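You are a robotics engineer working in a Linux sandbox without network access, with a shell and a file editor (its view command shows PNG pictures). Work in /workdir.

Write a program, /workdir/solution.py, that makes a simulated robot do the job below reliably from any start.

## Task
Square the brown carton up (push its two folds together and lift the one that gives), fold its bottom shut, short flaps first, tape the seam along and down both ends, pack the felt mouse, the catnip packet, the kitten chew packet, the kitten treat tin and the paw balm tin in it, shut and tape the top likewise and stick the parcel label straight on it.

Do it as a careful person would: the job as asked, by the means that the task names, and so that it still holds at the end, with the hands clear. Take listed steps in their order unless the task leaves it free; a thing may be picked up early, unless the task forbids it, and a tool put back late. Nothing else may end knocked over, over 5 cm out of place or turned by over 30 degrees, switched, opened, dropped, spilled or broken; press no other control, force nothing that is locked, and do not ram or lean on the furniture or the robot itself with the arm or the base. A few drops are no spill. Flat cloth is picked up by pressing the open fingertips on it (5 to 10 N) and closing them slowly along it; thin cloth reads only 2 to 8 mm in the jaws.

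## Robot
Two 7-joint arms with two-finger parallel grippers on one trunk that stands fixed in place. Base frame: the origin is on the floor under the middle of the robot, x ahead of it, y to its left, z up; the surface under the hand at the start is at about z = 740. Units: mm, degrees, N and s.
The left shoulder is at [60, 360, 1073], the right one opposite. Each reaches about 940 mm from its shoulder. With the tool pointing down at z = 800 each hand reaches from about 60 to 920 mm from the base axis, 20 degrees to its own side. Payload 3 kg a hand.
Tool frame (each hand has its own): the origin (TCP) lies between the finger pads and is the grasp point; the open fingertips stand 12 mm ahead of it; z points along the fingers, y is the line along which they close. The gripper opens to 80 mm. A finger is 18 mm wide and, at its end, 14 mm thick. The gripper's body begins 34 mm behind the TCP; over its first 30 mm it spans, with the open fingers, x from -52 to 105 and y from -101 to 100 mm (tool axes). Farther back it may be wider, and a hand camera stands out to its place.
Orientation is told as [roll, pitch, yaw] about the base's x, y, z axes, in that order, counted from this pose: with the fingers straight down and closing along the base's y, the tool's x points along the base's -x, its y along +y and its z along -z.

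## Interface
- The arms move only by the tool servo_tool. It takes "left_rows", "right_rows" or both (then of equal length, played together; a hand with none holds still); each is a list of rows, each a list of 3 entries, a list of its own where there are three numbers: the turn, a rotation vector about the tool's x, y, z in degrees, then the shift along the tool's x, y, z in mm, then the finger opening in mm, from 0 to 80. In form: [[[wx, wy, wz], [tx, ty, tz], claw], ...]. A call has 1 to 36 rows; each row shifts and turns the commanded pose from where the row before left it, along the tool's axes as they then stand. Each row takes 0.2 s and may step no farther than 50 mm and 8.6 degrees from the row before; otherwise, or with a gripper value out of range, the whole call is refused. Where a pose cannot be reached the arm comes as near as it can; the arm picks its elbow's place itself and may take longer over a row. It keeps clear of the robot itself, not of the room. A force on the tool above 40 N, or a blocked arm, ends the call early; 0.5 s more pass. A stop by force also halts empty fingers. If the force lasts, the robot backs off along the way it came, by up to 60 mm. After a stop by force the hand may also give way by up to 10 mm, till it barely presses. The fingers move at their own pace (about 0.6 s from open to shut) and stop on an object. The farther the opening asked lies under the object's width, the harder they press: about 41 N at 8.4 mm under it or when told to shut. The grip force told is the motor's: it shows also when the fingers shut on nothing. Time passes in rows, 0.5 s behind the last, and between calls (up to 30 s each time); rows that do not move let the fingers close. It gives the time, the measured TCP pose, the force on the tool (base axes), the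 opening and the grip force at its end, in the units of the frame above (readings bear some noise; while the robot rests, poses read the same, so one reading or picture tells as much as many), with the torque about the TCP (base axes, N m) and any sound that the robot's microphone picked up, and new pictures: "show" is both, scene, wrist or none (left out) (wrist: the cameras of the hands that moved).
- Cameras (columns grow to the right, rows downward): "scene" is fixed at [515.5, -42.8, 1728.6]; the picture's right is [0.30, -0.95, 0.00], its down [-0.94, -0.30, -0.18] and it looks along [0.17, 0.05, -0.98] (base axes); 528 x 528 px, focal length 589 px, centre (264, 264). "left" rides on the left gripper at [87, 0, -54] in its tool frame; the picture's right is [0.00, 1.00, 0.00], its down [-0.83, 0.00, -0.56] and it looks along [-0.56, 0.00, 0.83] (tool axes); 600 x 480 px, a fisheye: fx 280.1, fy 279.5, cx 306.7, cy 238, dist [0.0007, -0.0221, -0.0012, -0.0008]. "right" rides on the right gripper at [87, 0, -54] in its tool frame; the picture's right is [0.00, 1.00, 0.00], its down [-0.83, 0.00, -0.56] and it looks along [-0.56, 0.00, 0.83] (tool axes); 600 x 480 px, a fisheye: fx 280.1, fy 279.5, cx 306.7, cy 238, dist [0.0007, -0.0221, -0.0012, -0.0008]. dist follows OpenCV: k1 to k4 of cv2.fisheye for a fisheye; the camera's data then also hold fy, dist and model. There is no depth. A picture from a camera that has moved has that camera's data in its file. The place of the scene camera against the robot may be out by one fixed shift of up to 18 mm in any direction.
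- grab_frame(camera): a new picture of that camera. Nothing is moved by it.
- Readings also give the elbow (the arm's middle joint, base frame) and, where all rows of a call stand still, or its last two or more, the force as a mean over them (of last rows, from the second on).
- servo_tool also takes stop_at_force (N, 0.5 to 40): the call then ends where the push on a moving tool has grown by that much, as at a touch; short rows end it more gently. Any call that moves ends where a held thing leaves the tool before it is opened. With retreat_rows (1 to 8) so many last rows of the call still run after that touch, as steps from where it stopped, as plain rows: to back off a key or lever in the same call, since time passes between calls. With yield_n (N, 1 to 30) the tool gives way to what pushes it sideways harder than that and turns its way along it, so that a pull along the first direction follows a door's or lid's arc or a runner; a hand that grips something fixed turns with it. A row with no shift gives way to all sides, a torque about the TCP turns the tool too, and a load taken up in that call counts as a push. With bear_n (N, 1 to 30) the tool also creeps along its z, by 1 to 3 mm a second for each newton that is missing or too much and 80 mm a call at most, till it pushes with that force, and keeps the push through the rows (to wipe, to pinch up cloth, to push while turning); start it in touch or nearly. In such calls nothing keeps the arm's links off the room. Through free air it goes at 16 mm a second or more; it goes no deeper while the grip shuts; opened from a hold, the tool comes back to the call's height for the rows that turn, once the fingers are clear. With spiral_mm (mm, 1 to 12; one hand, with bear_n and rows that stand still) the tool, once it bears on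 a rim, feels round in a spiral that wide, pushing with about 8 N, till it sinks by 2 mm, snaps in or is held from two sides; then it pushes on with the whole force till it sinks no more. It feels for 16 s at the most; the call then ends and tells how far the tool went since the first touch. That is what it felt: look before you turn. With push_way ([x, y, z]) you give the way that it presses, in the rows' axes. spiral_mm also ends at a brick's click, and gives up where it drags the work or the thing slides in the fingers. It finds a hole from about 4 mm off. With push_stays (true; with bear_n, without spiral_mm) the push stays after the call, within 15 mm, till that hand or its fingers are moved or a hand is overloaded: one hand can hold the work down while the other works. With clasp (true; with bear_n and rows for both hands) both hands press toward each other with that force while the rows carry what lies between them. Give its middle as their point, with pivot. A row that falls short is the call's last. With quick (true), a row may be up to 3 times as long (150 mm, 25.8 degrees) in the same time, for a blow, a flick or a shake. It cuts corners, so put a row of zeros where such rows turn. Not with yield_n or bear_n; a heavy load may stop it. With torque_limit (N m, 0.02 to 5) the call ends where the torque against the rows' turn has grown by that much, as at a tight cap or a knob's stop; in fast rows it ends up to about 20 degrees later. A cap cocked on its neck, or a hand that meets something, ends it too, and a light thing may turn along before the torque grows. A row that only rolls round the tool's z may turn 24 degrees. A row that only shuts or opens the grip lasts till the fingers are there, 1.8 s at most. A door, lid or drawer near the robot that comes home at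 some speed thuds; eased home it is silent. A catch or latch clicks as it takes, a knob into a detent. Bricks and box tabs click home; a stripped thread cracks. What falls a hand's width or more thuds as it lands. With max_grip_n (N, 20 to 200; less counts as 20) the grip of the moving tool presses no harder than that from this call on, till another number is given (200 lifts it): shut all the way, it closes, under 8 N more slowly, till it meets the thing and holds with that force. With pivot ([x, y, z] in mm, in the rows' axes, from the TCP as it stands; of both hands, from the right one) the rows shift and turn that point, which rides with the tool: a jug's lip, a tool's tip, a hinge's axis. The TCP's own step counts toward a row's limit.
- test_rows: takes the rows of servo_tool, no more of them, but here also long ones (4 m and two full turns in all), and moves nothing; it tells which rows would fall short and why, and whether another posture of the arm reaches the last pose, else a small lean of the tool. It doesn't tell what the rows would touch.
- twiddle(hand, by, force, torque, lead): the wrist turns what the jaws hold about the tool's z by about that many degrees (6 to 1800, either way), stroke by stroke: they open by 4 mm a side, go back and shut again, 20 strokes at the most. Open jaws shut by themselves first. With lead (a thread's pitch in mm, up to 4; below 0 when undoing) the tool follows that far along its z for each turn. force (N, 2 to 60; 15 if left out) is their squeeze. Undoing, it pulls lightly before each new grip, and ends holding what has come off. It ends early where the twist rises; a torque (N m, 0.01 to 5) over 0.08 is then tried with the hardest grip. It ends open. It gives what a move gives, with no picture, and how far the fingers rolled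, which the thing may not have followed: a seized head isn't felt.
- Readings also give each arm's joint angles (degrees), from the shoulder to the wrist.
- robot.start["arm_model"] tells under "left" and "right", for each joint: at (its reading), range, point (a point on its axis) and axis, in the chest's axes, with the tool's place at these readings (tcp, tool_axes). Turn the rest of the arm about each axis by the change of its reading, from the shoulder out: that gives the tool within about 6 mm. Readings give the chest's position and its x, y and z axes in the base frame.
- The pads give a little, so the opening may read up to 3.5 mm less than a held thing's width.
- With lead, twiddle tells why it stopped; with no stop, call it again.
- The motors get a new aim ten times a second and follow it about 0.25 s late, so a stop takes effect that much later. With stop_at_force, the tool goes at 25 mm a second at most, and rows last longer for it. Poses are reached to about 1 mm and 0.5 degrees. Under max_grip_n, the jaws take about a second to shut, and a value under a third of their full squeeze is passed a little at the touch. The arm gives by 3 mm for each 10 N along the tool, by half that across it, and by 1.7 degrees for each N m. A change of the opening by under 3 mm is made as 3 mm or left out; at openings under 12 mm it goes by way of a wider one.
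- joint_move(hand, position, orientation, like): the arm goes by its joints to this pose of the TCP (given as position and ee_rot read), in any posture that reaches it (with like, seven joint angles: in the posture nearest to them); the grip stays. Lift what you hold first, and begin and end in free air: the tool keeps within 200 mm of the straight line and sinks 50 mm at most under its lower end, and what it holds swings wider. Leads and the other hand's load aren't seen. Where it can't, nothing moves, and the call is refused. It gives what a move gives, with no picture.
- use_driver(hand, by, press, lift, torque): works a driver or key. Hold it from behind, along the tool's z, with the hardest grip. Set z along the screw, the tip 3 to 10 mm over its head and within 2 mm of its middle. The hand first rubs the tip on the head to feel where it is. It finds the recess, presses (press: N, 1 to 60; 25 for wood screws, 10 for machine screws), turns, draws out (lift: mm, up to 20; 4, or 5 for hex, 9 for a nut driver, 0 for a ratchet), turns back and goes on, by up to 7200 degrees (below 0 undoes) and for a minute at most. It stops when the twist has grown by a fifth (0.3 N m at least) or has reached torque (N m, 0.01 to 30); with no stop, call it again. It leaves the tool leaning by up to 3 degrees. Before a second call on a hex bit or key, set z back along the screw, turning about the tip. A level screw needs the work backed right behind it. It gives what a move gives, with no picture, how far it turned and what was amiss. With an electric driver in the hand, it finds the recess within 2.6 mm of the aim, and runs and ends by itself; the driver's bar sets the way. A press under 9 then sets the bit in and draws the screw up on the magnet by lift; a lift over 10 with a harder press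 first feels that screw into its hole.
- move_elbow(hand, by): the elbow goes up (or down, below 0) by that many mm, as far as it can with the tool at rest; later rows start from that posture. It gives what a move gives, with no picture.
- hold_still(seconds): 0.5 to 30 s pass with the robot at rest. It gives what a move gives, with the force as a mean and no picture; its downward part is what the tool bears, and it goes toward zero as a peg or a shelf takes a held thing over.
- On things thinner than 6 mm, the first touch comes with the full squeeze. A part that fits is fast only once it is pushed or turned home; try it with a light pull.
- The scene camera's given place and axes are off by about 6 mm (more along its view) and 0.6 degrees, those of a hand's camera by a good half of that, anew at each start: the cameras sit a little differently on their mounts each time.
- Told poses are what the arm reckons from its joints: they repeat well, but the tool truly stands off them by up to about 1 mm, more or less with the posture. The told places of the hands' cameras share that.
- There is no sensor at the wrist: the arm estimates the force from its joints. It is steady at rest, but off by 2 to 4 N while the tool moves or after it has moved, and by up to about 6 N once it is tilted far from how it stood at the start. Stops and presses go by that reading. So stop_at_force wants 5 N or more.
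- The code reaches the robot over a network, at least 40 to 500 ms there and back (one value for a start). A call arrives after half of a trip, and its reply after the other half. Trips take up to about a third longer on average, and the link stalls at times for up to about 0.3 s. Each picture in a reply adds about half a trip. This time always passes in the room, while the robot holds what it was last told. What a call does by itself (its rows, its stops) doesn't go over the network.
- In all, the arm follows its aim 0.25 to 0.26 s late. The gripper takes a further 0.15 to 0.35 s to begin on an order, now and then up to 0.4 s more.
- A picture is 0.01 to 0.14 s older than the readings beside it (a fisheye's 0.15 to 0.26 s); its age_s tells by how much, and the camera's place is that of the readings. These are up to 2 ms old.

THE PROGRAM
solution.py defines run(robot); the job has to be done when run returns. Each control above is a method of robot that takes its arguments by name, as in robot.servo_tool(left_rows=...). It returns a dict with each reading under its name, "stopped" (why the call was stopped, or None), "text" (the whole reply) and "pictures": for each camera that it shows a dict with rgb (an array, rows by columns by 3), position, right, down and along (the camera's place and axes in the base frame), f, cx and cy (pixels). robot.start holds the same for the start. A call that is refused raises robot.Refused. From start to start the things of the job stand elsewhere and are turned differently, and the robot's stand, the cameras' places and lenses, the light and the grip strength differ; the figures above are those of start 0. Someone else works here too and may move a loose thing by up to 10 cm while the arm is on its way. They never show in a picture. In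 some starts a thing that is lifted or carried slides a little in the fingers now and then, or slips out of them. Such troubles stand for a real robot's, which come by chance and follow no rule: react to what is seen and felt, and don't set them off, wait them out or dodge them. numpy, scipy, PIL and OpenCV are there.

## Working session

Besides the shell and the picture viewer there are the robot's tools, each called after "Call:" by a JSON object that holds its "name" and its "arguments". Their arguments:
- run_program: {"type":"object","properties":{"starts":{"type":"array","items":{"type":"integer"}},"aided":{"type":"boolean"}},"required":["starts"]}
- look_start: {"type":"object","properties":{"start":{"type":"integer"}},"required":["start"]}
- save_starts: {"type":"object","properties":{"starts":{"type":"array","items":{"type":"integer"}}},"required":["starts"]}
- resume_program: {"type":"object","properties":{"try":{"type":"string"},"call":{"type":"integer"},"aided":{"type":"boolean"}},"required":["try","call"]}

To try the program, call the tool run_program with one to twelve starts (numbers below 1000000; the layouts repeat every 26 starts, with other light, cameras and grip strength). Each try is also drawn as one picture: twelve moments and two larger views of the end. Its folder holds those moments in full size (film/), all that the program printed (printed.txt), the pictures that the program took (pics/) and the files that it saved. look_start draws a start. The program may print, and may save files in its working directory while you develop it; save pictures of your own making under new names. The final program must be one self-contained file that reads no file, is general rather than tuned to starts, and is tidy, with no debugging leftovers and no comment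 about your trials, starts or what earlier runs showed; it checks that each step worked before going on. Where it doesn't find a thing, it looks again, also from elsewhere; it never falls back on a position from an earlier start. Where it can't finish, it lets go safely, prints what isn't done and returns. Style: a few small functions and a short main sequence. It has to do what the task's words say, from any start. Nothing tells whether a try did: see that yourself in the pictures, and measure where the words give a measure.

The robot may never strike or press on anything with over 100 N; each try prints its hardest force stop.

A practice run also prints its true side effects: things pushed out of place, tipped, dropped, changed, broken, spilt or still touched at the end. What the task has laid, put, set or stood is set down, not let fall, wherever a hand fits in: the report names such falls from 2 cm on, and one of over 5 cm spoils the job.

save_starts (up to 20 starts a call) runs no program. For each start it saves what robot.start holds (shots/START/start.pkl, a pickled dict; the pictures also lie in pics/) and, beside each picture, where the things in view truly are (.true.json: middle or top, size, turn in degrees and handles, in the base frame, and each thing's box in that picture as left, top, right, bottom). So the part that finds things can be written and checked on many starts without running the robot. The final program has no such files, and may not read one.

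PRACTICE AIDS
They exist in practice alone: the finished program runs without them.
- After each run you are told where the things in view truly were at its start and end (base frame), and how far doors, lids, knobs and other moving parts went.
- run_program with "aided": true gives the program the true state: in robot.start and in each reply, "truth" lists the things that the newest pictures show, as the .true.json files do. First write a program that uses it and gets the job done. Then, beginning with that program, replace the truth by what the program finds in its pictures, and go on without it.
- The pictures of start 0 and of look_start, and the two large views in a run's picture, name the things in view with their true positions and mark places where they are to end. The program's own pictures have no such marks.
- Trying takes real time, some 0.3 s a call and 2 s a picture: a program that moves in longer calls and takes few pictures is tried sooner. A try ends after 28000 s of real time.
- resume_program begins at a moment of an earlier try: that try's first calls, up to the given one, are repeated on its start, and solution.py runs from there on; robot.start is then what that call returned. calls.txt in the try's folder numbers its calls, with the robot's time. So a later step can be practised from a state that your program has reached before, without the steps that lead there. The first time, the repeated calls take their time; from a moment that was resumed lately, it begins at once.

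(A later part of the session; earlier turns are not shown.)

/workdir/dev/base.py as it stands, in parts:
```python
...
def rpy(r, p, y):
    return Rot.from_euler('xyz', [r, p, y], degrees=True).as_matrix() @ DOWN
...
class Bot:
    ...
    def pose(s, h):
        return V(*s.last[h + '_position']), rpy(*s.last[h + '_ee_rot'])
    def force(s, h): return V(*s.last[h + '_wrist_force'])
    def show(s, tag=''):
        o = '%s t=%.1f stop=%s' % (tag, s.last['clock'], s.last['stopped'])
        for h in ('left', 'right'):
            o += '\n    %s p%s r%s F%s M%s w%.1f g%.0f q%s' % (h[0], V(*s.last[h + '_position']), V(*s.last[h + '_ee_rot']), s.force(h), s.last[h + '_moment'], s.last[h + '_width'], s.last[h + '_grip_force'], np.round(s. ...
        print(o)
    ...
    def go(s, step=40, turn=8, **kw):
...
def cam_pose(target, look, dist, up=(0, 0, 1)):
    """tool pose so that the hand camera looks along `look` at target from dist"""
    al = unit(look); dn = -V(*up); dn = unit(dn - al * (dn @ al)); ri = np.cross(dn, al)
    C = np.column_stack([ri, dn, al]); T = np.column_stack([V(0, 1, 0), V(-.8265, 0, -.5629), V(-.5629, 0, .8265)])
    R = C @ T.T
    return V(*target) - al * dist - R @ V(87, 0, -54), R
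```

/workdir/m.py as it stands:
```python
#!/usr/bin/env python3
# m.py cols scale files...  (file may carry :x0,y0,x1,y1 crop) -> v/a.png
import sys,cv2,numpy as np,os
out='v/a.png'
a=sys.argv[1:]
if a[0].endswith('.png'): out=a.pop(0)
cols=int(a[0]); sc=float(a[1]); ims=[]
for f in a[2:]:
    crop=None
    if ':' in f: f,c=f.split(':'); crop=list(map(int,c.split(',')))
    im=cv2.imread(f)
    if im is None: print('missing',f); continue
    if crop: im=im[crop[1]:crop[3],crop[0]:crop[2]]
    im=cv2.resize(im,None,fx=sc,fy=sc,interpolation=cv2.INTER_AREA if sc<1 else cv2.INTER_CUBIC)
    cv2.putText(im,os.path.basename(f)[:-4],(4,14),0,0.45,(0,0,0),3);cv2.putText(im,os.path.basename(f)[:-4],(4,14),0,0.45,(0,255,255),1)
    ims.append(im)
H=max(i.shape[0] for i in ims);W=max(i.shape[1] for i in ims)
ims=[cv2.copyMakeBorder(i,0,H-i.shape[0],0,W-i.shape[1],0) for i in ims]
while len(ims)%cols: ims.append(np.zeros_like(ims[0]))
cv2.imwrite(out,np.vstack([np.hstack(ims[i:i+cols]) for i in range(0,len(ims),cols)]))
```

View /workdir/v/a.png

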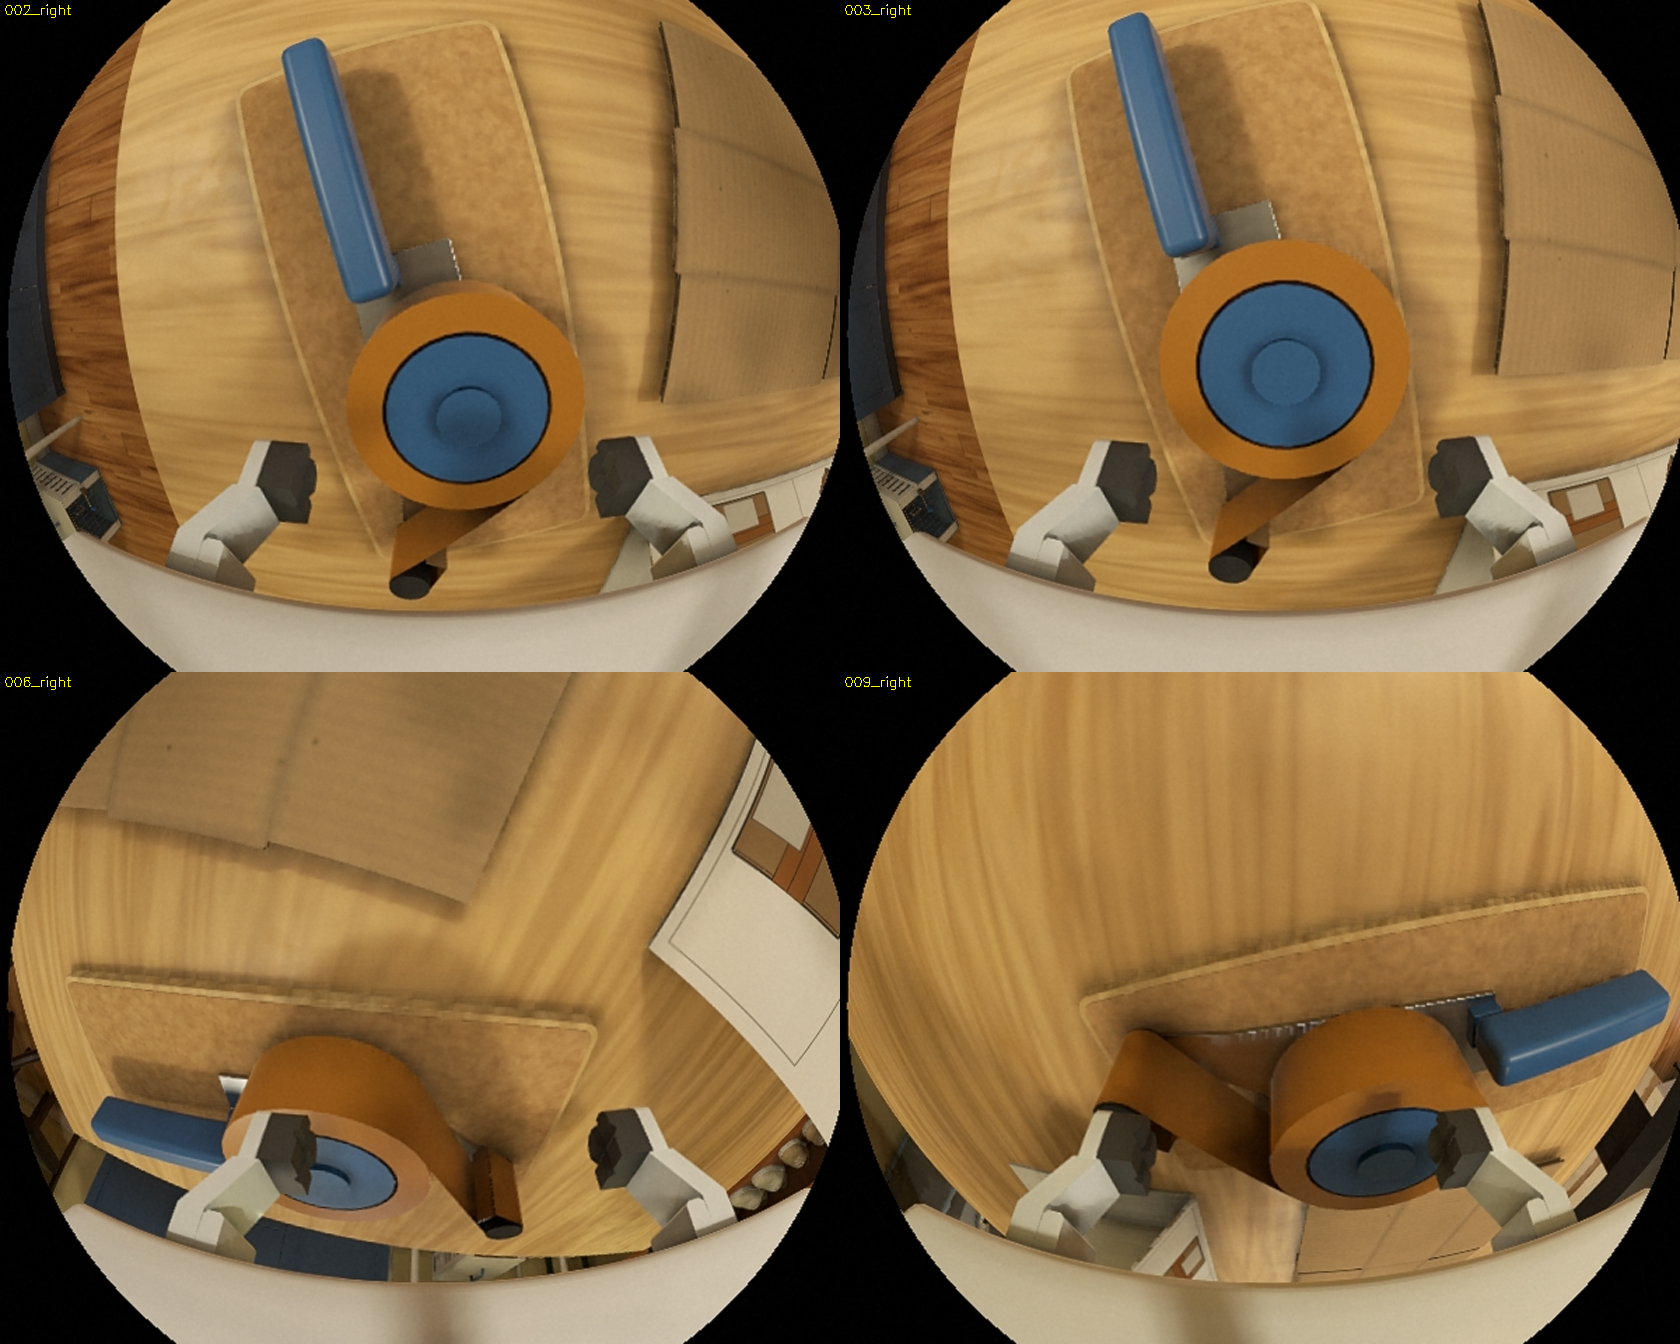

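View /workdir/v/b.png

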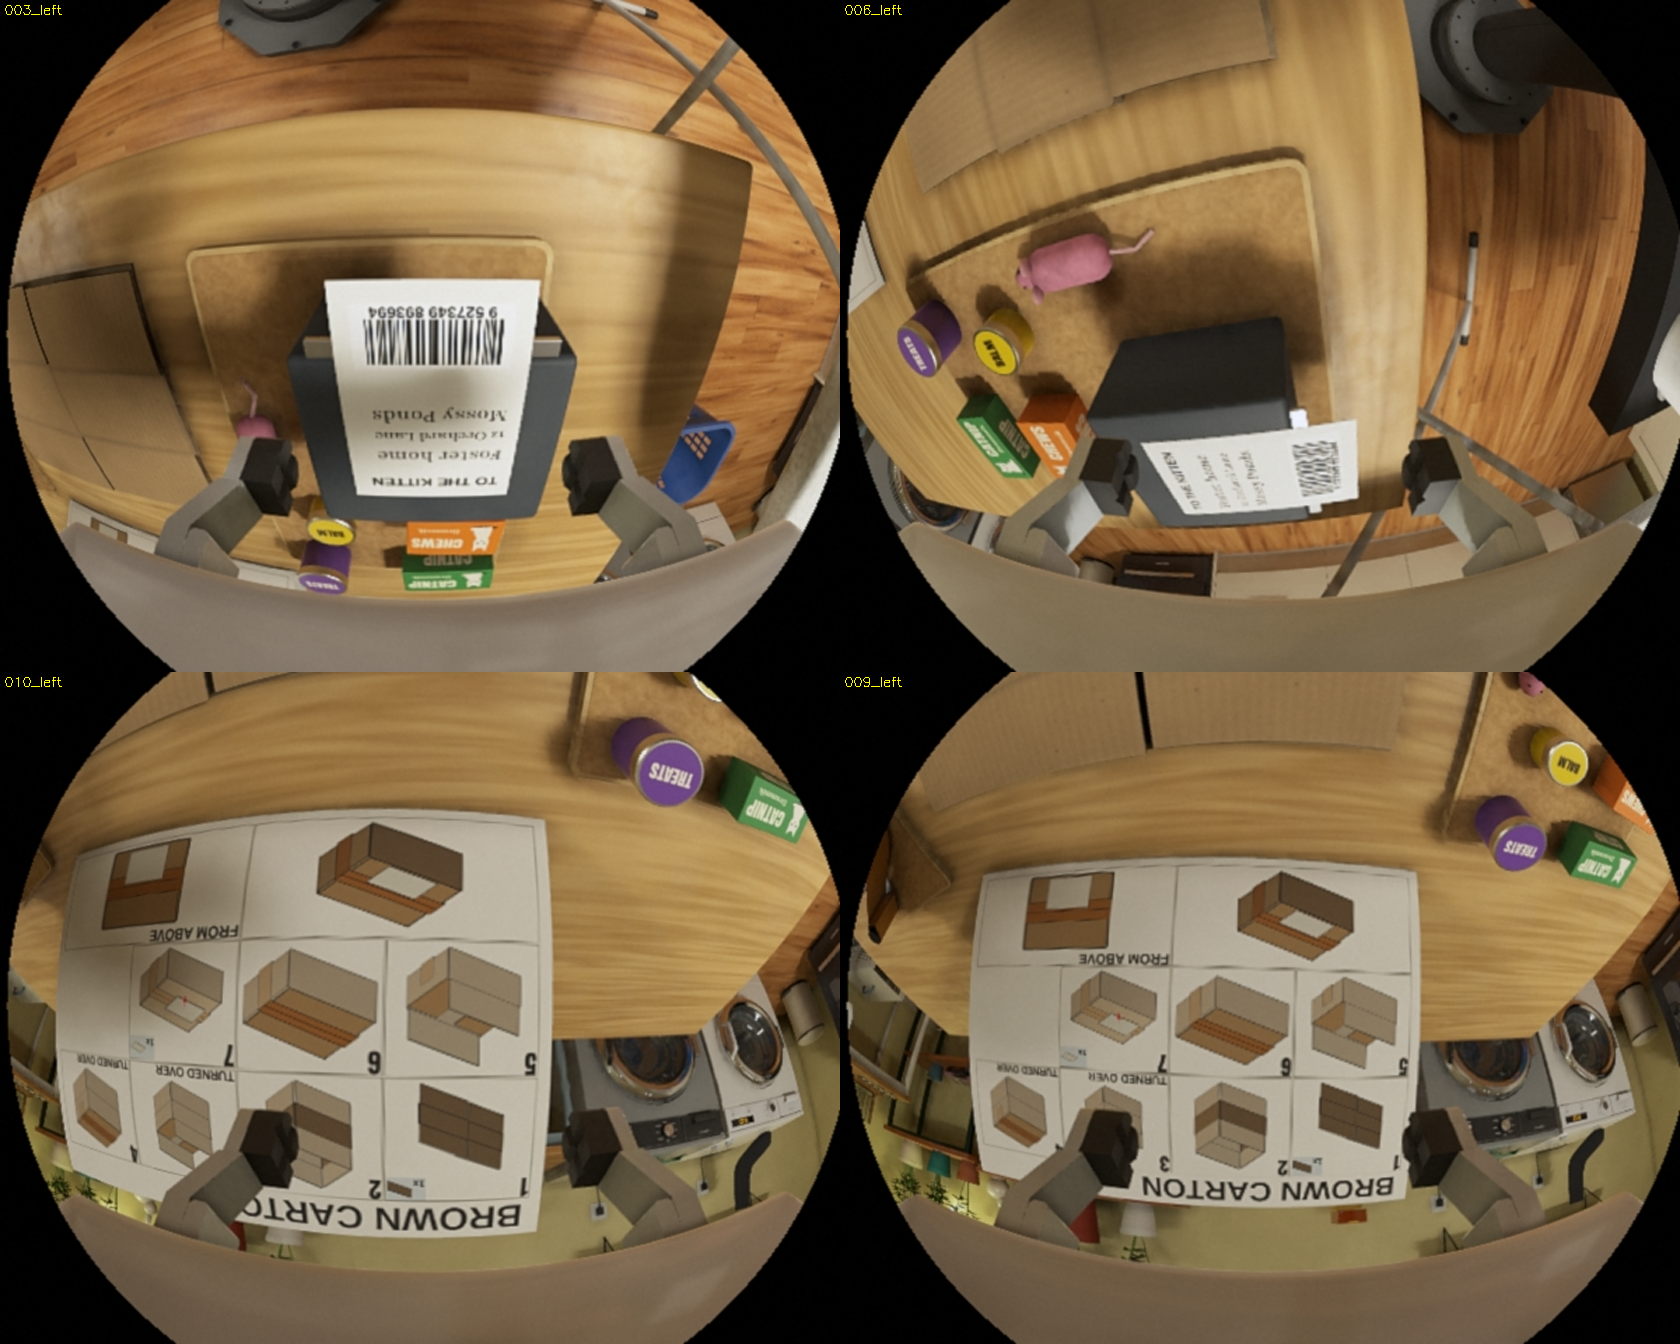

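```bash
cd /workdir; cat > dev/e1.py <<'E'
def run(robot):
    b = Bot(robot)
    def look(h, t, d, dist, up):
        p, R = cam_pose(t, d, dist, up)
        b.go(**{h: (p, R)}, show='wrist'); b.show()
    b.go(right=([700, -440, 950], rpy(0, 0, 0)), left=([660, 200, 1000], rpy(0, 0, 0)))
    b.go(right=([850, -440, 900], rpy(0, 0, 0)),show='wrist'); b.show()
    b.go(right=([850, -440, 900], rpy(0, 0, -90)),show='wrist'); b.show()
    b.go(right=([880, -470, 850], rpy(0, 0, -90)),show='wrist'); b.show()
    b.go(right=([880, -430, 845], rpy(0, 0, -90)),show='wrist'); b.show()
    b.go(right=([850, -440, 900], rpy(0, 0, -170)),show='wrist'); b.show()
    b.go(right=([830, -430, 850], rpy(0, 0, -170)),show='wrist'); b.show()
    b.go(right=([760, -450, 900], rpy(0, 0, -170)),show='wrist'); b.show()
    b.go(right=([700, -450, 950], rpy(0, 0, -170)),show='wrist'); b.show()
    b.go(right=([800, -450, 950], rpy(0, 0, -80)))
    b.go(right=([800, -450, 950], rpy(0, 0, 0)))
    b.go(right=([880, -380, 850], rpy(0, 0, 90)),show='wrist'); b.show()
    b.go(right=([700, -400, 950], rpy(0, 0, 0)))
    b.go(right=([880, -180, 880], rpy(0, -35, 0)),show='wrist'); b.show()
    b.go(right=([880, -80, 880], rpy(0, -35, 0)),show='wrist'); b.show()
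E
cat dev/base.py dev/e1.py > solution.py
```

```text
(no output)
```

Call:
{"name": "run_program", "arguments": {"starts": [0]}}

```text
start 0: the program ran to its end; ended at 30 s after 15 calls; force stops 0; side effects: none; picture: runs/004_start0/film.png
truly, at the start (base frame, mm): brown carton middle [666.0, -18.0, 742.0], turned -90.0 degrees; felt mouse middle [661.0, 173.0, 762.0], turned 0.0 degrees; brown carton inside top [627.0, -18.0, 828.0], turned -90.0 degrees; catnip packet middle [836.0, 313.0, 766.0], turned -88.0 degrees; kitten chew packet middle [752.0, 315.0, 767.0], turned -93.0 degrees; kitten treat tin middle [836.0, 193.0, 771.0], turned -90.0 degrees; paw balm tin middle [756.0, 215.0, 764.0], turned -90.0 degrees; parcel label middle [583.0, 297.0, 825.0], turned -90.0 degrees; label feeder middle [609.0, 297.0, 787.0], turned -90.0 degrees; brown carton back wall middle [665.0, -188.0, 752.0], turned to 178.0 degrees (shut 90.0, open 0.0); brown carton back bottom flap middle [576.0, -188.0, 752.0], turned to 0.0 degrees (shut 90.0, open 0.0); brown carton back top flap middle [754.0, -189.0, 752.0], turned to 0.0 degrees (shut 90.0, open 0.0); goods board middle [700.0, 255.0, 745.0], turned -90.0 degrees; blue tape gun middle [740.0, -451.0, 779.0], turned 16.0 degrees; brown carton front bottom flap middle [577.0, -18.0, 742.0], turned to 0.0 degrees (shut 90.0, open 0.0); brown carton left wall middle [666.0, 7.0, 749.0], turned to 2.0 degrees (shut 90.0, open 0.0)
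truly, at the end (base frame, mm): brown carton middle [666.0, -18.0, 742.0], turned -90.0 degrees; felt mouse middle [661.0, 173.0, 762.0], turned 0.0 degrees; brown carton inside top [627.0, -18.0, 828.0], turned -90.0 degrees; catnip packet middle [836.0, 313.0, 766.0], turned -88.0 degrees; kitten chew packet middle [752.0, 315.0, 767.0], turned -93.0 degrees; kitten treat tin middle [836.0, 193.0, 771.0], turned -90.0 degrees; paw balm tin middle [756.0, 215.0, 764.0], turned -90.0 degrees; parcel label middle [583.0, 297.0, 825.0], turned -90.0 degrees; carton leaflet middle [997.0, -78.0, 873.0], turned -93.0 degrees; brown carton front top flap middle [755.0, -19.0, 742.0], turned to 0.0 degrees (shut 90.0, open 0.0); brown carton left top flap middle [751.0, 6.0, 749.0], turned to 0.0 degrees (shut 90.0, open 0.0); brown carton back top flap middle [754.0, -189.0, 752.0], turned to 0.0 degrees (shut 90.0, open 0.0); label feeder middle [609.0, 297.0, 787.0], turned -90.0 degrees; goods board middle [700.0, 255.0, 745.0], turned -90.0 degrees; brown carton left wall middle [666.0, 7.0, 749.0], turned to 2.0 degrees (shut 90.0, open 0.0); brown carton back wall middle [665.0, -188.0, 752.0], turned to 178.0 degrees (shut 90.0, open 0.0)
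truly, parts that move: brown carton back wall turns from 90 (shut) to 0 (open) degrees: 178 at the start, 178 to 178 on the way, 178 at the end; brown carton back bottom flap turns from 90 (shut) to 0 (open) degrees: 0 at the start, 0 to 0 on the way, 0 at the end; brown carton back top flap turns from 90 (shut) to 0 (open) degrees: 0 at the start, 0 to 0 on the way, 0 at the end; brown carton front bottom flap turns from 90 (shut) to 0 (open) degrees: 0 at the start, 0 to 0 on the way, 0 at the end; brown carton left wall turns from 90 (shut) to 0 (open) degrees: 2 at the start, 2 to 2 on the way, 2 at the end; brown carton left bottom flap turns from 90 (shut) to 0 (open) degrees: 0 at the start, 0 to 0 on the way, 0 at the end; brown carton right top flap turns from 90 (shut) to 0 (open) degrees: -0 at the start, -0 to -0 on the way, -0 at the end; brown carton right wall turns from 90 (shut) to 0 (open) degrees: 2 at the start, 2 to 2 on the way, 2 at the end
8] M[-0.06, -0.02, 0.06] w80.0 g0 q[  9.  16.   7. 108.  -2.  56.  16.]
    r p[ 862.4 -455.5  875.3] r[  0.3  -0.2 -90. ] F[-0.7 -0.9  2.7] M[0.13, -0.25, -0.03] w80.0 g0 q[ -4.  76. -13.  25.  12.  79.  81.]
 t=8.3 stop=None
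    l p[ 660.   200.  1000.1] r[0.  0.  0.1] F[ 0.   1.1 -0.9] M[-0.07, -0.01, 0.08] w80.0 g0 q[  9.  16.   7. 108.  -2.  56.  16.]
    r p[ 862.6 -453.9  873.7] r[  0.3  -0.2 -90. ] F[-1.7 -2.4  3.5] M[0.18, -0.32, 0.03] w80.0 g0 q[ -4.  77. -12.  23.  12.  80.  82.]
 t=11.0 stop=None
    l p[ 659.9  200.3 1000.2] r[0.  0.  0.1] F[ 0.3  0.6 -0.9] M[-0.05, 0.03, 0.11] w80.0 g0 q[  9.  16.   7. 108.  -2.  56.  16.]
    r p[ 854.6 -443.6  890.2] r[   0.1    0.  -140.6] F[0.3 0.  0.8] M[-0.07, -0.23, -0.2] w80.0 g0 q[ 17.  83. -78.  40.  76.  87. 119.]
 t=11.9 stop=None
    l p[ 660.1  199.8 1000.1] r[0. 0. 0.] F[ 0.7  1.6 -0.8] M[-0.15, 0.05, 0.1] w80.0 g0 q[  9.  16.   7. 108.  -2.  56.  16.]
    r p[ 852.2 -443.2  887.7] r[   0.2    0.4 -142.2] F[-0.6 -1.   0.2] M[0.07, -0.45, -0.17] w80.0 g0 q[ 20.  89. -92.  43.  91.  92. 119.]
 t=12.8 stop=None
    l p[ 660.   200.2 1000. ] r[0.  0.  0.1] F[ 1.1  0.9 -1.2] M[-0.09, 0.1, 0.06] w80.0 g0 q[  9.  16.   7. 108.  -2.  56.  16.]
    r p[ 834.3 -444.8  890. ] r[   0.1    0.4 -147.1] F[-0.2 -2.4  0.1] M[0.17, -0.22, -0.06] w80.0 g0 q[ 27.  89. -92.  55.  90.  92. 118.]
 t=14.2 stop=None
    l p[ 659.7  200.4 1000. ] r[0.  0.  0.1] F[ 1.2  0.5 -0.5] M[-0.1, 0.15, 0.11] w80.0 g0 q[  9.  16.   7. 108.  -2.  56.  16.]
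    r p[ 766.  -446.7  920. ] r[   0.4    0.1 -158.1] F[ 0.5 -1.2  0.4] M[0.2, -0.2, 0.02] w80.0 g0 q[ 42.  91. -98.  81.  92.  97. 119.]
 t=23.0 stop=None
    l p[ 660.   199.8 1000.2] r[0.  0.  0.1] F[-0.1  1.8 -0.3] M[-0.19, 0.01, 0.09] w80.0 g0 q[  9.  16.   7. 108.  -2.  56.  17.]
    r p[ 864.8 -391.4  865.9] r[ 0.   0.3 75. ] F[-0.4 -0.6  1.8] M[-0.06, -0.1, -0.06] w80.0 g0 q[ 11.  86. -73.  23.  72.  87. -86.]
 t=28.7 stop=None
    l p[ 659.9  200.2 1000.2] r[0.  0.  0.1] F[ 0.   1.1 -1.7] M[-0.04, -0.02, -0.05] w80.0 g0 q[  9.  16.   7. 108.  -2.  56.  16.]
    r p[ 879.8 -179.7  878.3] r[  0.4 -34.4   0.1] F[-0.4  0.7  0.5] M[-0.14, -0.27, -0.02] w80.0 g0 q[ 54.  84. -73.  69.  90.  43. -19.]
 t=30.0 stop=None
    l p[ 659.9  200.1 1000.1] r[0.  0.  0.1] F[-1.4  0.9 -1.4] M[0.0, -0.13, 0.03] w80.0 g0 q[  9.  16.   7. 108.  -2.  56.  16.]
    r p[879.  -80.4 879.6] r[ -0.1 -35.   -0.3] F[-0.4  0.   1.2] M[0.0, -0.21, -0.06] w80.0 g0 q[ 55.  87. -73.  58.  79.  42.  -2.]
```

```bash
cd /workdir; P=runs/004_start0/pics; ls $P | grep png | tr '\n' ' '; ./m.py v/a.png 3 1.0 $(ls $P/*right.png | tail -n +2 | head -9)
```

```text
000_left.png 000_right.png 000_scene.png 002_right.png 003_right.png 005_right.png 006_right.png 007_right.png 008_right.png 010_right.png 011_right.png 015_right.png 018_right.png 020_right.png 
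```

View /workdir/v/a.png

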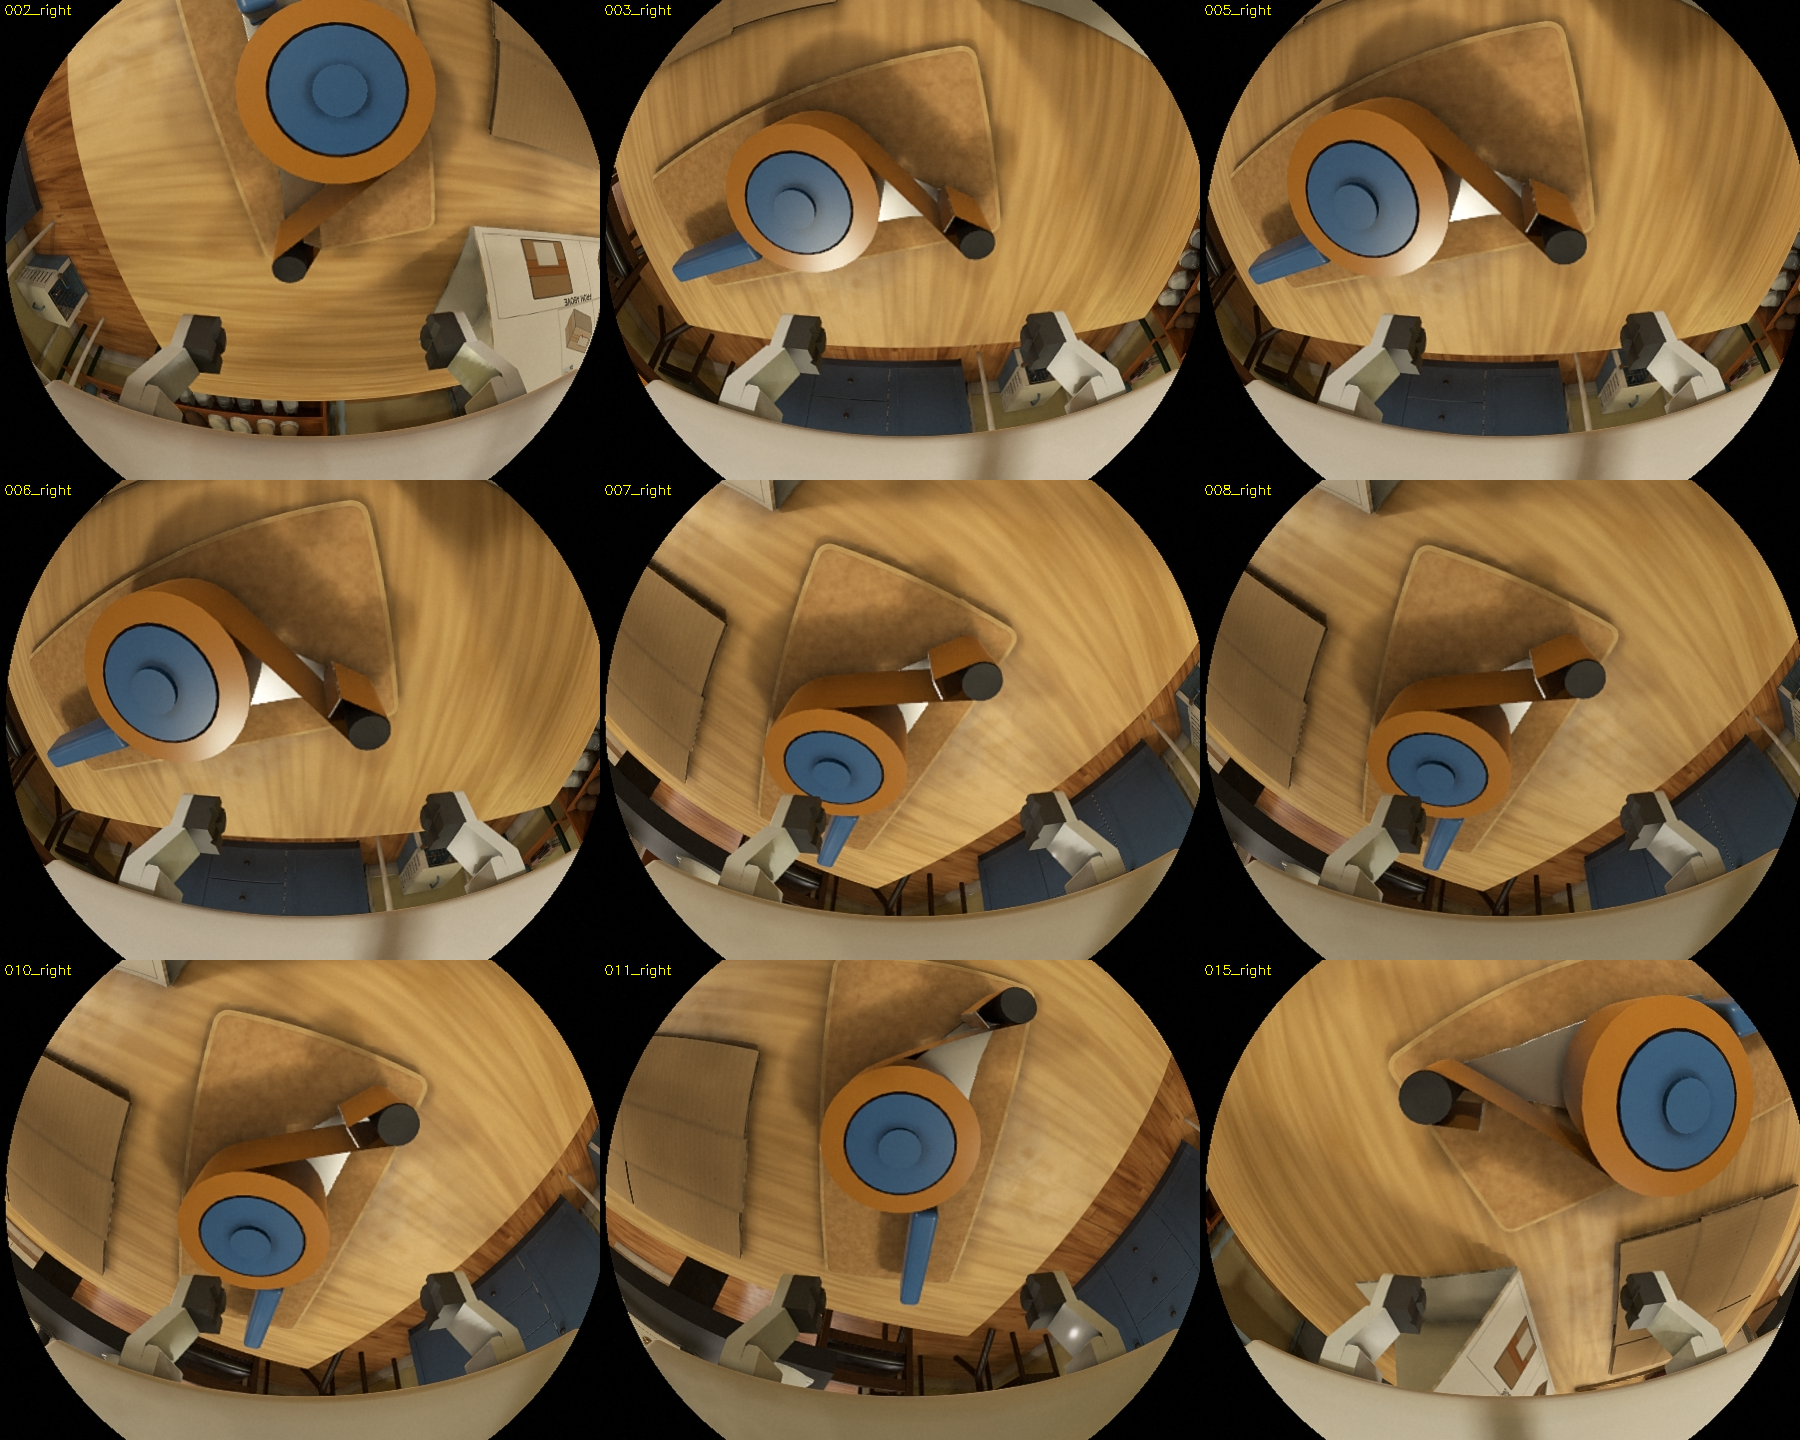

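```bash
cd /workdir; cat > vis.py <<'E'
import numpy as np, cv2, json
def load(f):
    c=json.load(open(f[:-4]+'.json')); c['rgb']=cv2.imread(f)[:,:,::-1].copy(); return c
def camR(c):
    M=np.array([c['right'],c['down'],c['along']],float); u,_,vt=np.linalg.svd(M); return u@vt
def project(c,P):
    q=(np.asarray(P,float)-np.array(c['position']))@camR(c).T
    x,y,z=q[...,0],q[...,1],q[...,2]
    if c.get('model')=='fisheye':
        r=np.hypot(x,y)+1e-9; t=np.arctan2(r,z); k=c['dist']
        td=t*(1+k[0]*t**2+k[1]*t**4+k[2]*t**6+k[3]*t**8)
        s=np.where(t<1.5,td/r,1e3)
        return np.stack([c['cx']+c['f']*x*s,c['cy']+c['fy']*y*s],-1)
    z=np.maximum(z,1e-3)
    return np.stack([c['cx']+c['f']*x/z,c['cy']+c.get('fy',c['f'])*y/z],-1)
def ray(c,uv):
    uv=np.asarray(uv,float); x=(uv[...,0]-c['cx'])/c['f']; y=(uv[...,1]-c['cy'])/c.get('fy',c['f'])
    if c.get('model')=='fisheye':
        td=np.hypot(x,y)+1e-9; t=td.copy(); k=c['dist']
        for _ in range(12): t=td/(1+k[0]*t**2+k[1]*t**4+k[2]*t**6+k[3]*t**8)
        d=np.stack([x/td*np.sin(t),y/td*np.sin(t),np.cos(t)],-1)
    else:
        d=np.stack([x,y,np.ones_like(x)],-1); d/=np.linalg.norm(d,axis=-1,keepdims=True)
    return d@camR(c)
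def onz(c,uv,z):
    d=ray(c,uv); p=np.array(c['position']); return p+d*((z-p[2])/d[...,2])[...,None]
def tri(obs):
    A=np.zeros((3,3));b=np.zeros(3)
    for c,uv in obs:
        d=ray(c,uv);M=np.eye(3)-np.outer(d,d);A+=M;b+=M@np.array(c['position'])
    P=np.linalg.solve(A,b); return P,[float(np.linalg.norm(project(c,P)-uv)) for c,uv in obs]
def plane(c,o,eu,ev,w,h,res=1.0):
    """o centre; eu right; ev down"""
    u=(np.arange(int(w/res))+.5)*res-w/2; v=(np.arange(int(h/res))+.5)*res-h/2
    P=np.asarray(o,float)+u[None,:,None]*np.asarray(eu,float)+v[:,None,None]*np.asarray(ev,float)
    uv=project(c,P).astype(np.float32)
    return cv2.remap(c['rgb'],uv[...,0],uv[...,1],cv2.INTER_CUBIC)
def grid(im,w,h,res,step=10,lab=20):
    im=im.copy()
    for a in np.arange(-int(w/2/step)*step,w/2,step):
        x=int((a+w/2)/res); cv2.line(im,(x,0),(x,8),(255,255,255),1)
        if a%lab==0: cv2.putText(im,'%d'%a,(x-10,20),0,.35,(255,255,0),1)
        for b in np.arange(-int(h/2/step)*step,h/2,step):
            y=int((b+h/2)/res); im[max(y-1,0):y+1,max(x-1,0):x+1]=(0,255,255)
    for b in np.arange(-int(h/2/step)*step,h/2,step):
        y=int((b+h/2)/res)
        if b%lab==0: cv2.putText(im,'%d'%b,(0,y+3),0,.35,(255,255,0),1)
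    return im
def save(f,ims,cols=1):
    if not isinstance(ims,list): ims=[ims]
    H=max(i.shape[0] for i in ims);W=max(i.shape[1] for i in ims)
    ims=[cv2.copyMakeBorder(np.ascontiguousarray(i),0,H-i.shape[0],0,W-i.shape[1],0) for i in ims]
    while len(ims)%cols: ims.append(np.zeros_like(ims[0]))
    cv2.imwrite(f,np.vstack([np.hstack(ims[i:i+cols]) for i in range(0,len(ims),cols)])[:,:,::-1])
E
python3 -c "
from vis import *
a=np.radians(16);eu=[np.cos(a),np.sin(a),0];ev=[np.sin(a),-np.cos(a),0]
o=np.array([740,-451,803.])
ims=[]
for f in ['003_start0/pics/003','004_start0/pics/011']:
    c=load('runs/%s_right.png'%f); ims.append(grid(plane(c,o,eu,ev,340,160,.25),340,160,.25))
save('v/a.png',ims)
ims=[]
o=o+np.array(eu)*130+np.array(ev)*35
for f in ['004_start0/pics/006','004_start0/pics/007','004_start0/pics/011','004_start0/pics/015']:
    c=load('runs/%s_right.png'%f); ims.append(grid(plane(c,o,eu,ev,100,100,.16),100,100,.16))
save('v/b.png',ims,2)
"; P=runs/004_start0/pics; ./m.py v/c.png 2 1.5 $P/018_right.png $P/020_right.png
```

```text
(no output)
```

View /workdir/v/a.png

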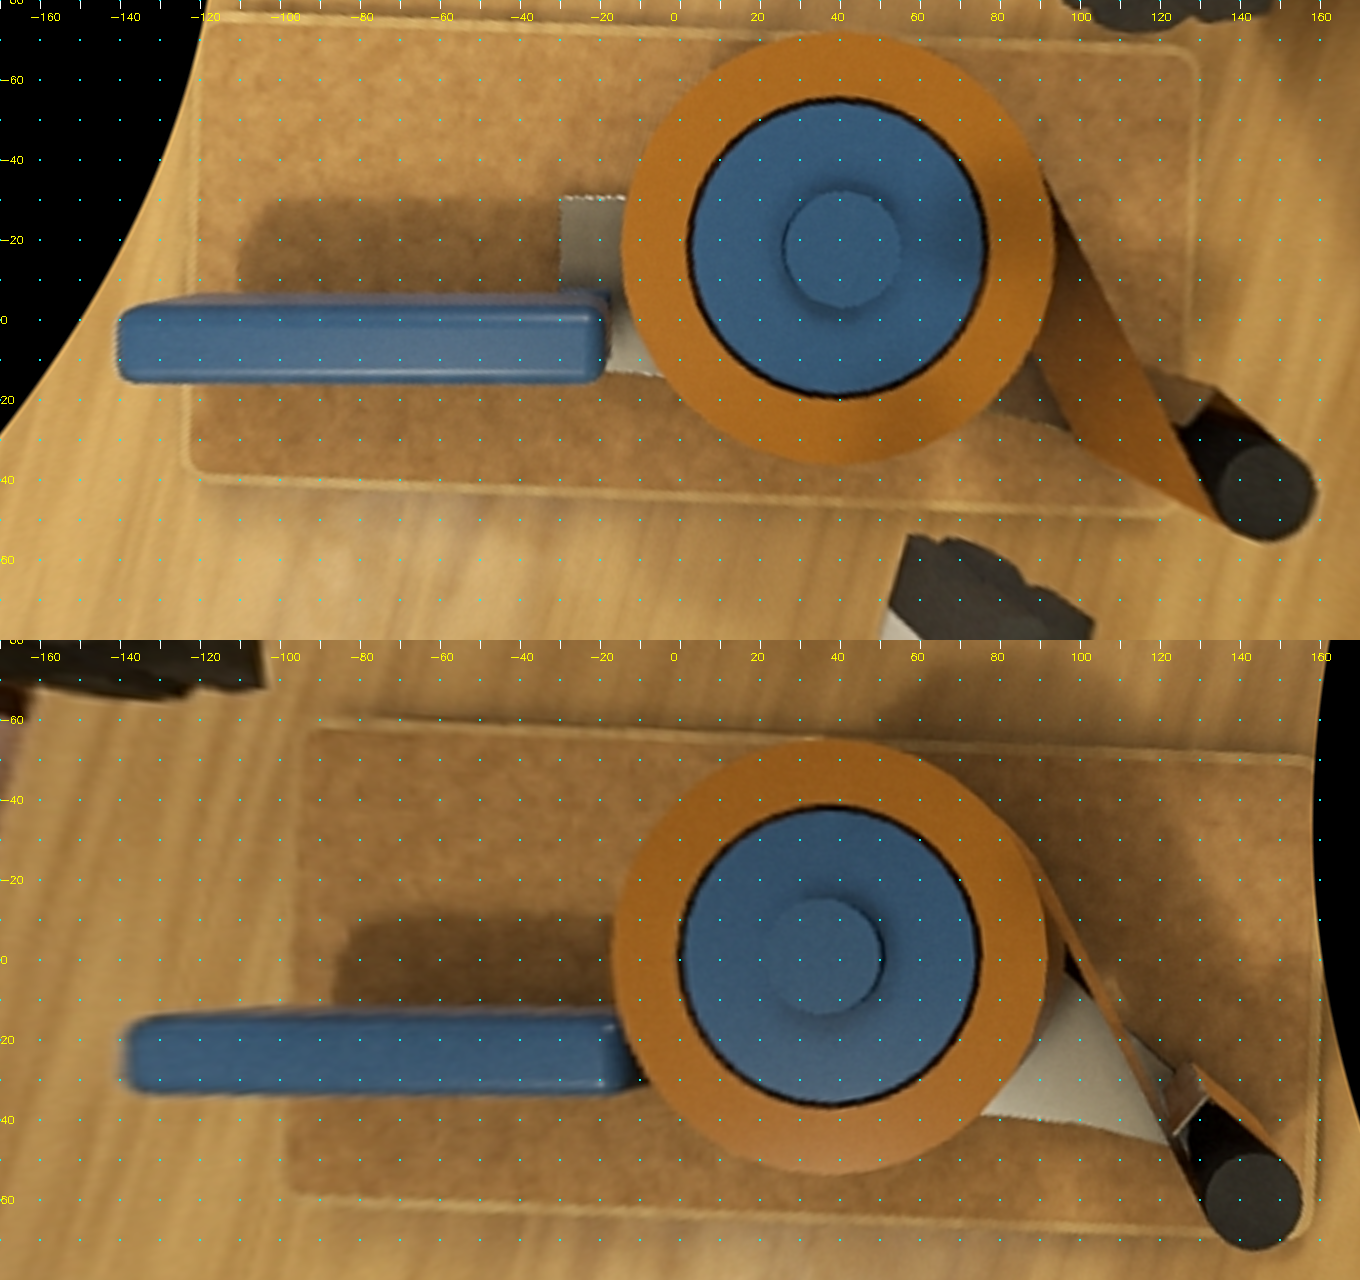

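View /workdir/v/b.png

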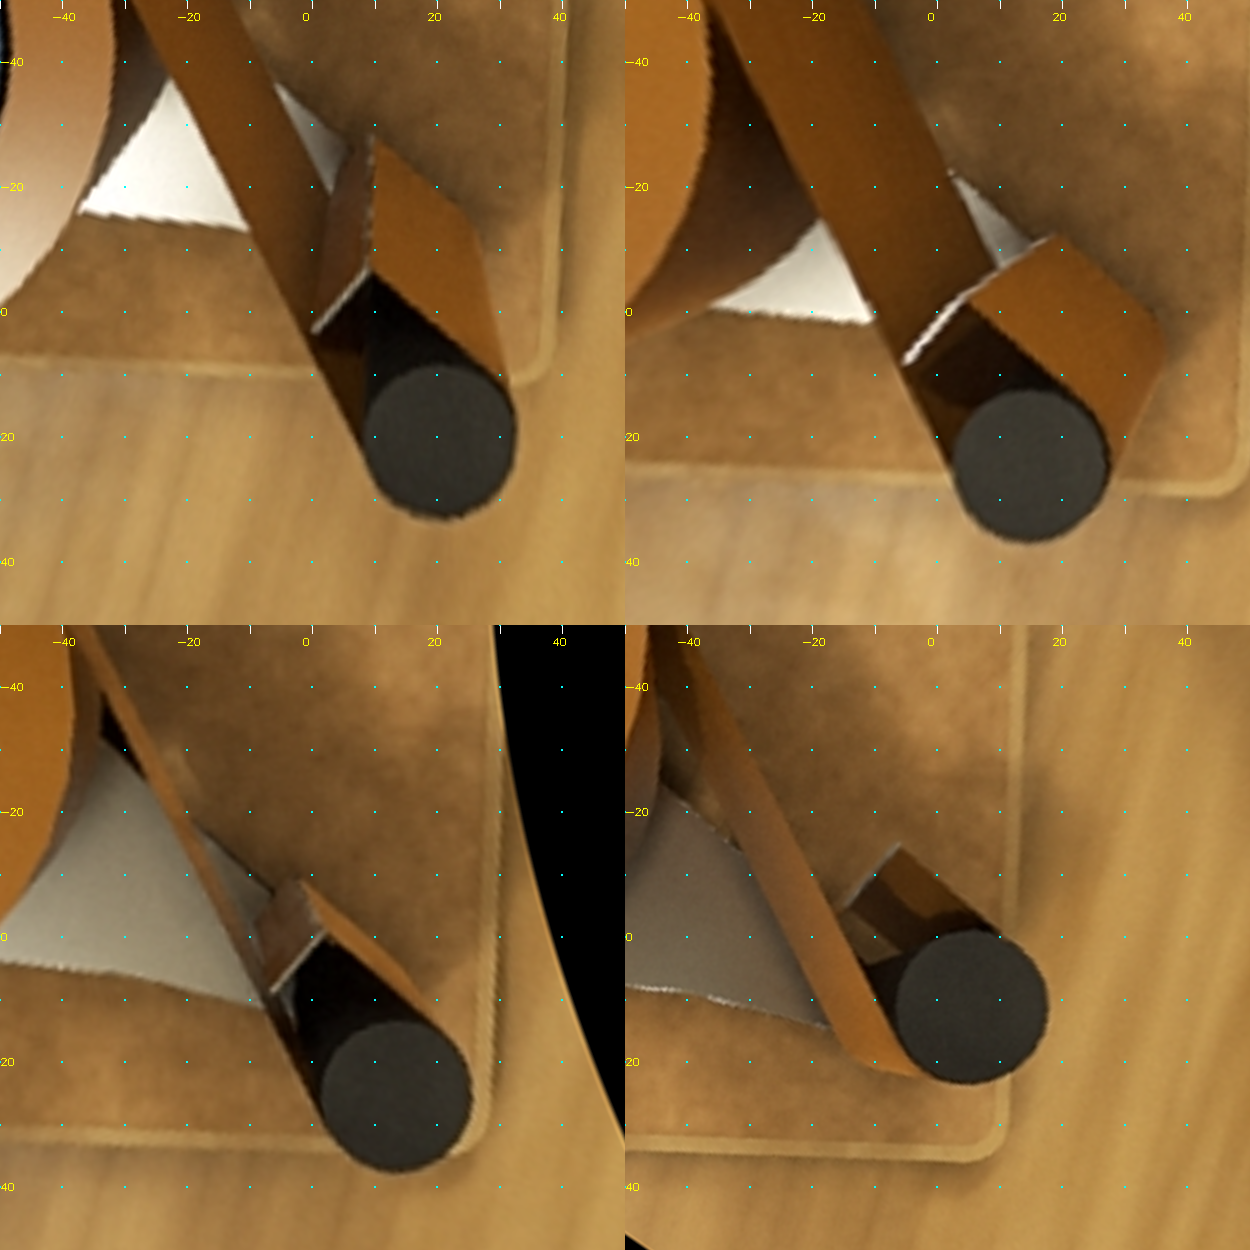

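View /workdir/v/c.png

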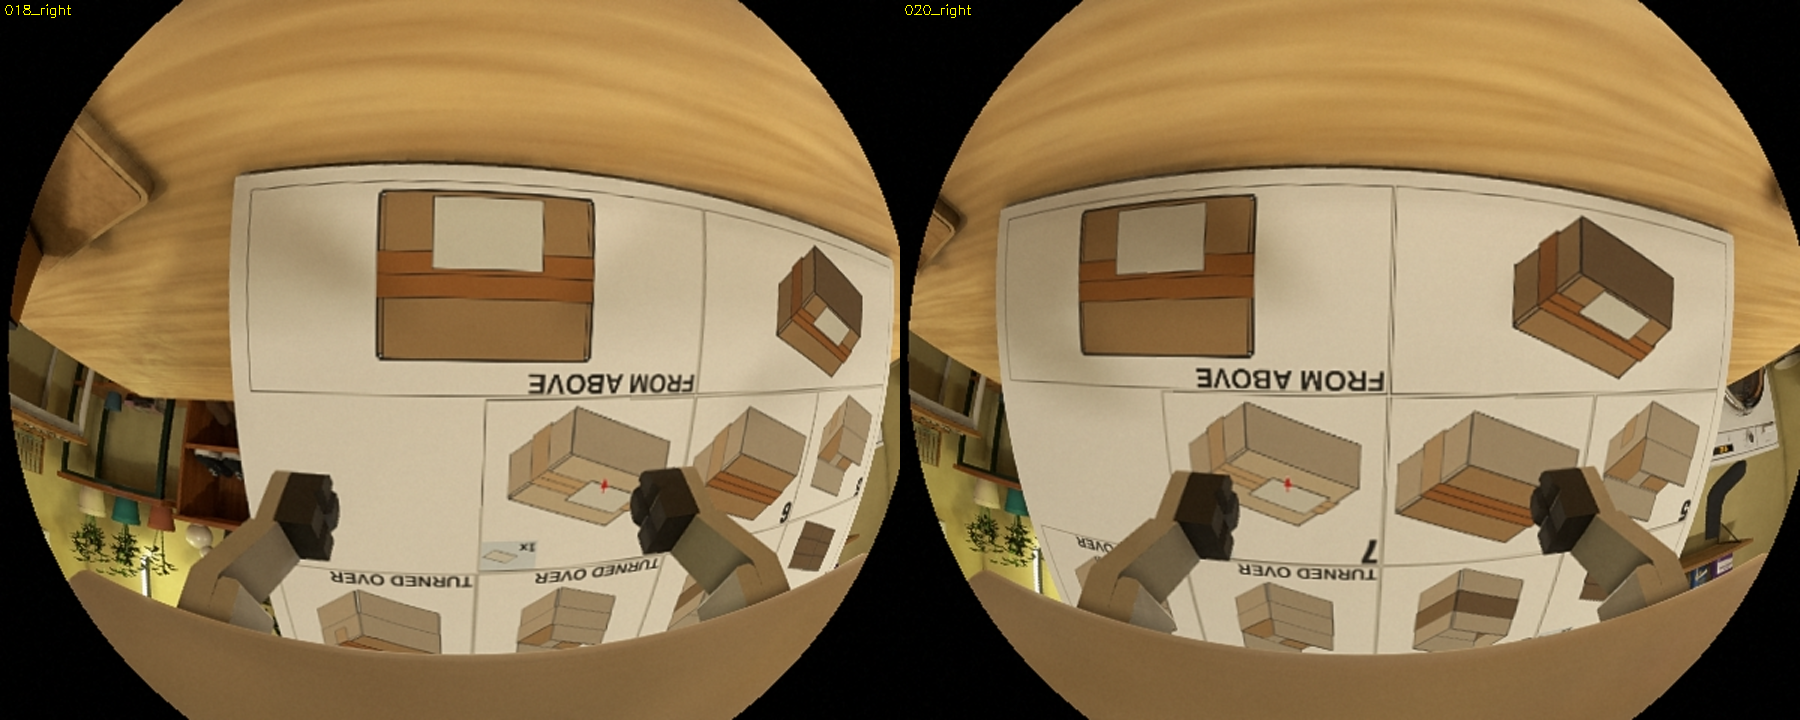

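```bash
cd /workdir; python3 -c "
import cv2
print(cv2.imread('runs/004_start0/film.png').shape, cv2.imread('runs/004_start0/film/11_30s.png').shape)"; ls runs/004_start0/film; cat runs/004_start0/pics/011_right.json
```

```text
(1000, 1280, 3) (400, 640, 3)
00_0s.png
01_6s.png
02_6s.png
03_12s.png
04_12s.png
05_17s.png
06_17s.png
07_23s.png
08_23s.png
09_29s.png
10_29s.png
11_30s.png
{"position": [846.7, -415.2, 974.4], "right": [0.373, -0.9278, 0.0064], "down": [-0.7695, -0.3056, 0.5608], "along": [-0.5183, -0.2141, -0.828], "f": 280.1, "cx": 306.7, "cy": 238.0, "fy": 279.5, "dist": [0.0007, -0.0221, -0.0012, -0.0008], "model": "fisheye", "age_s": 0.187}
```

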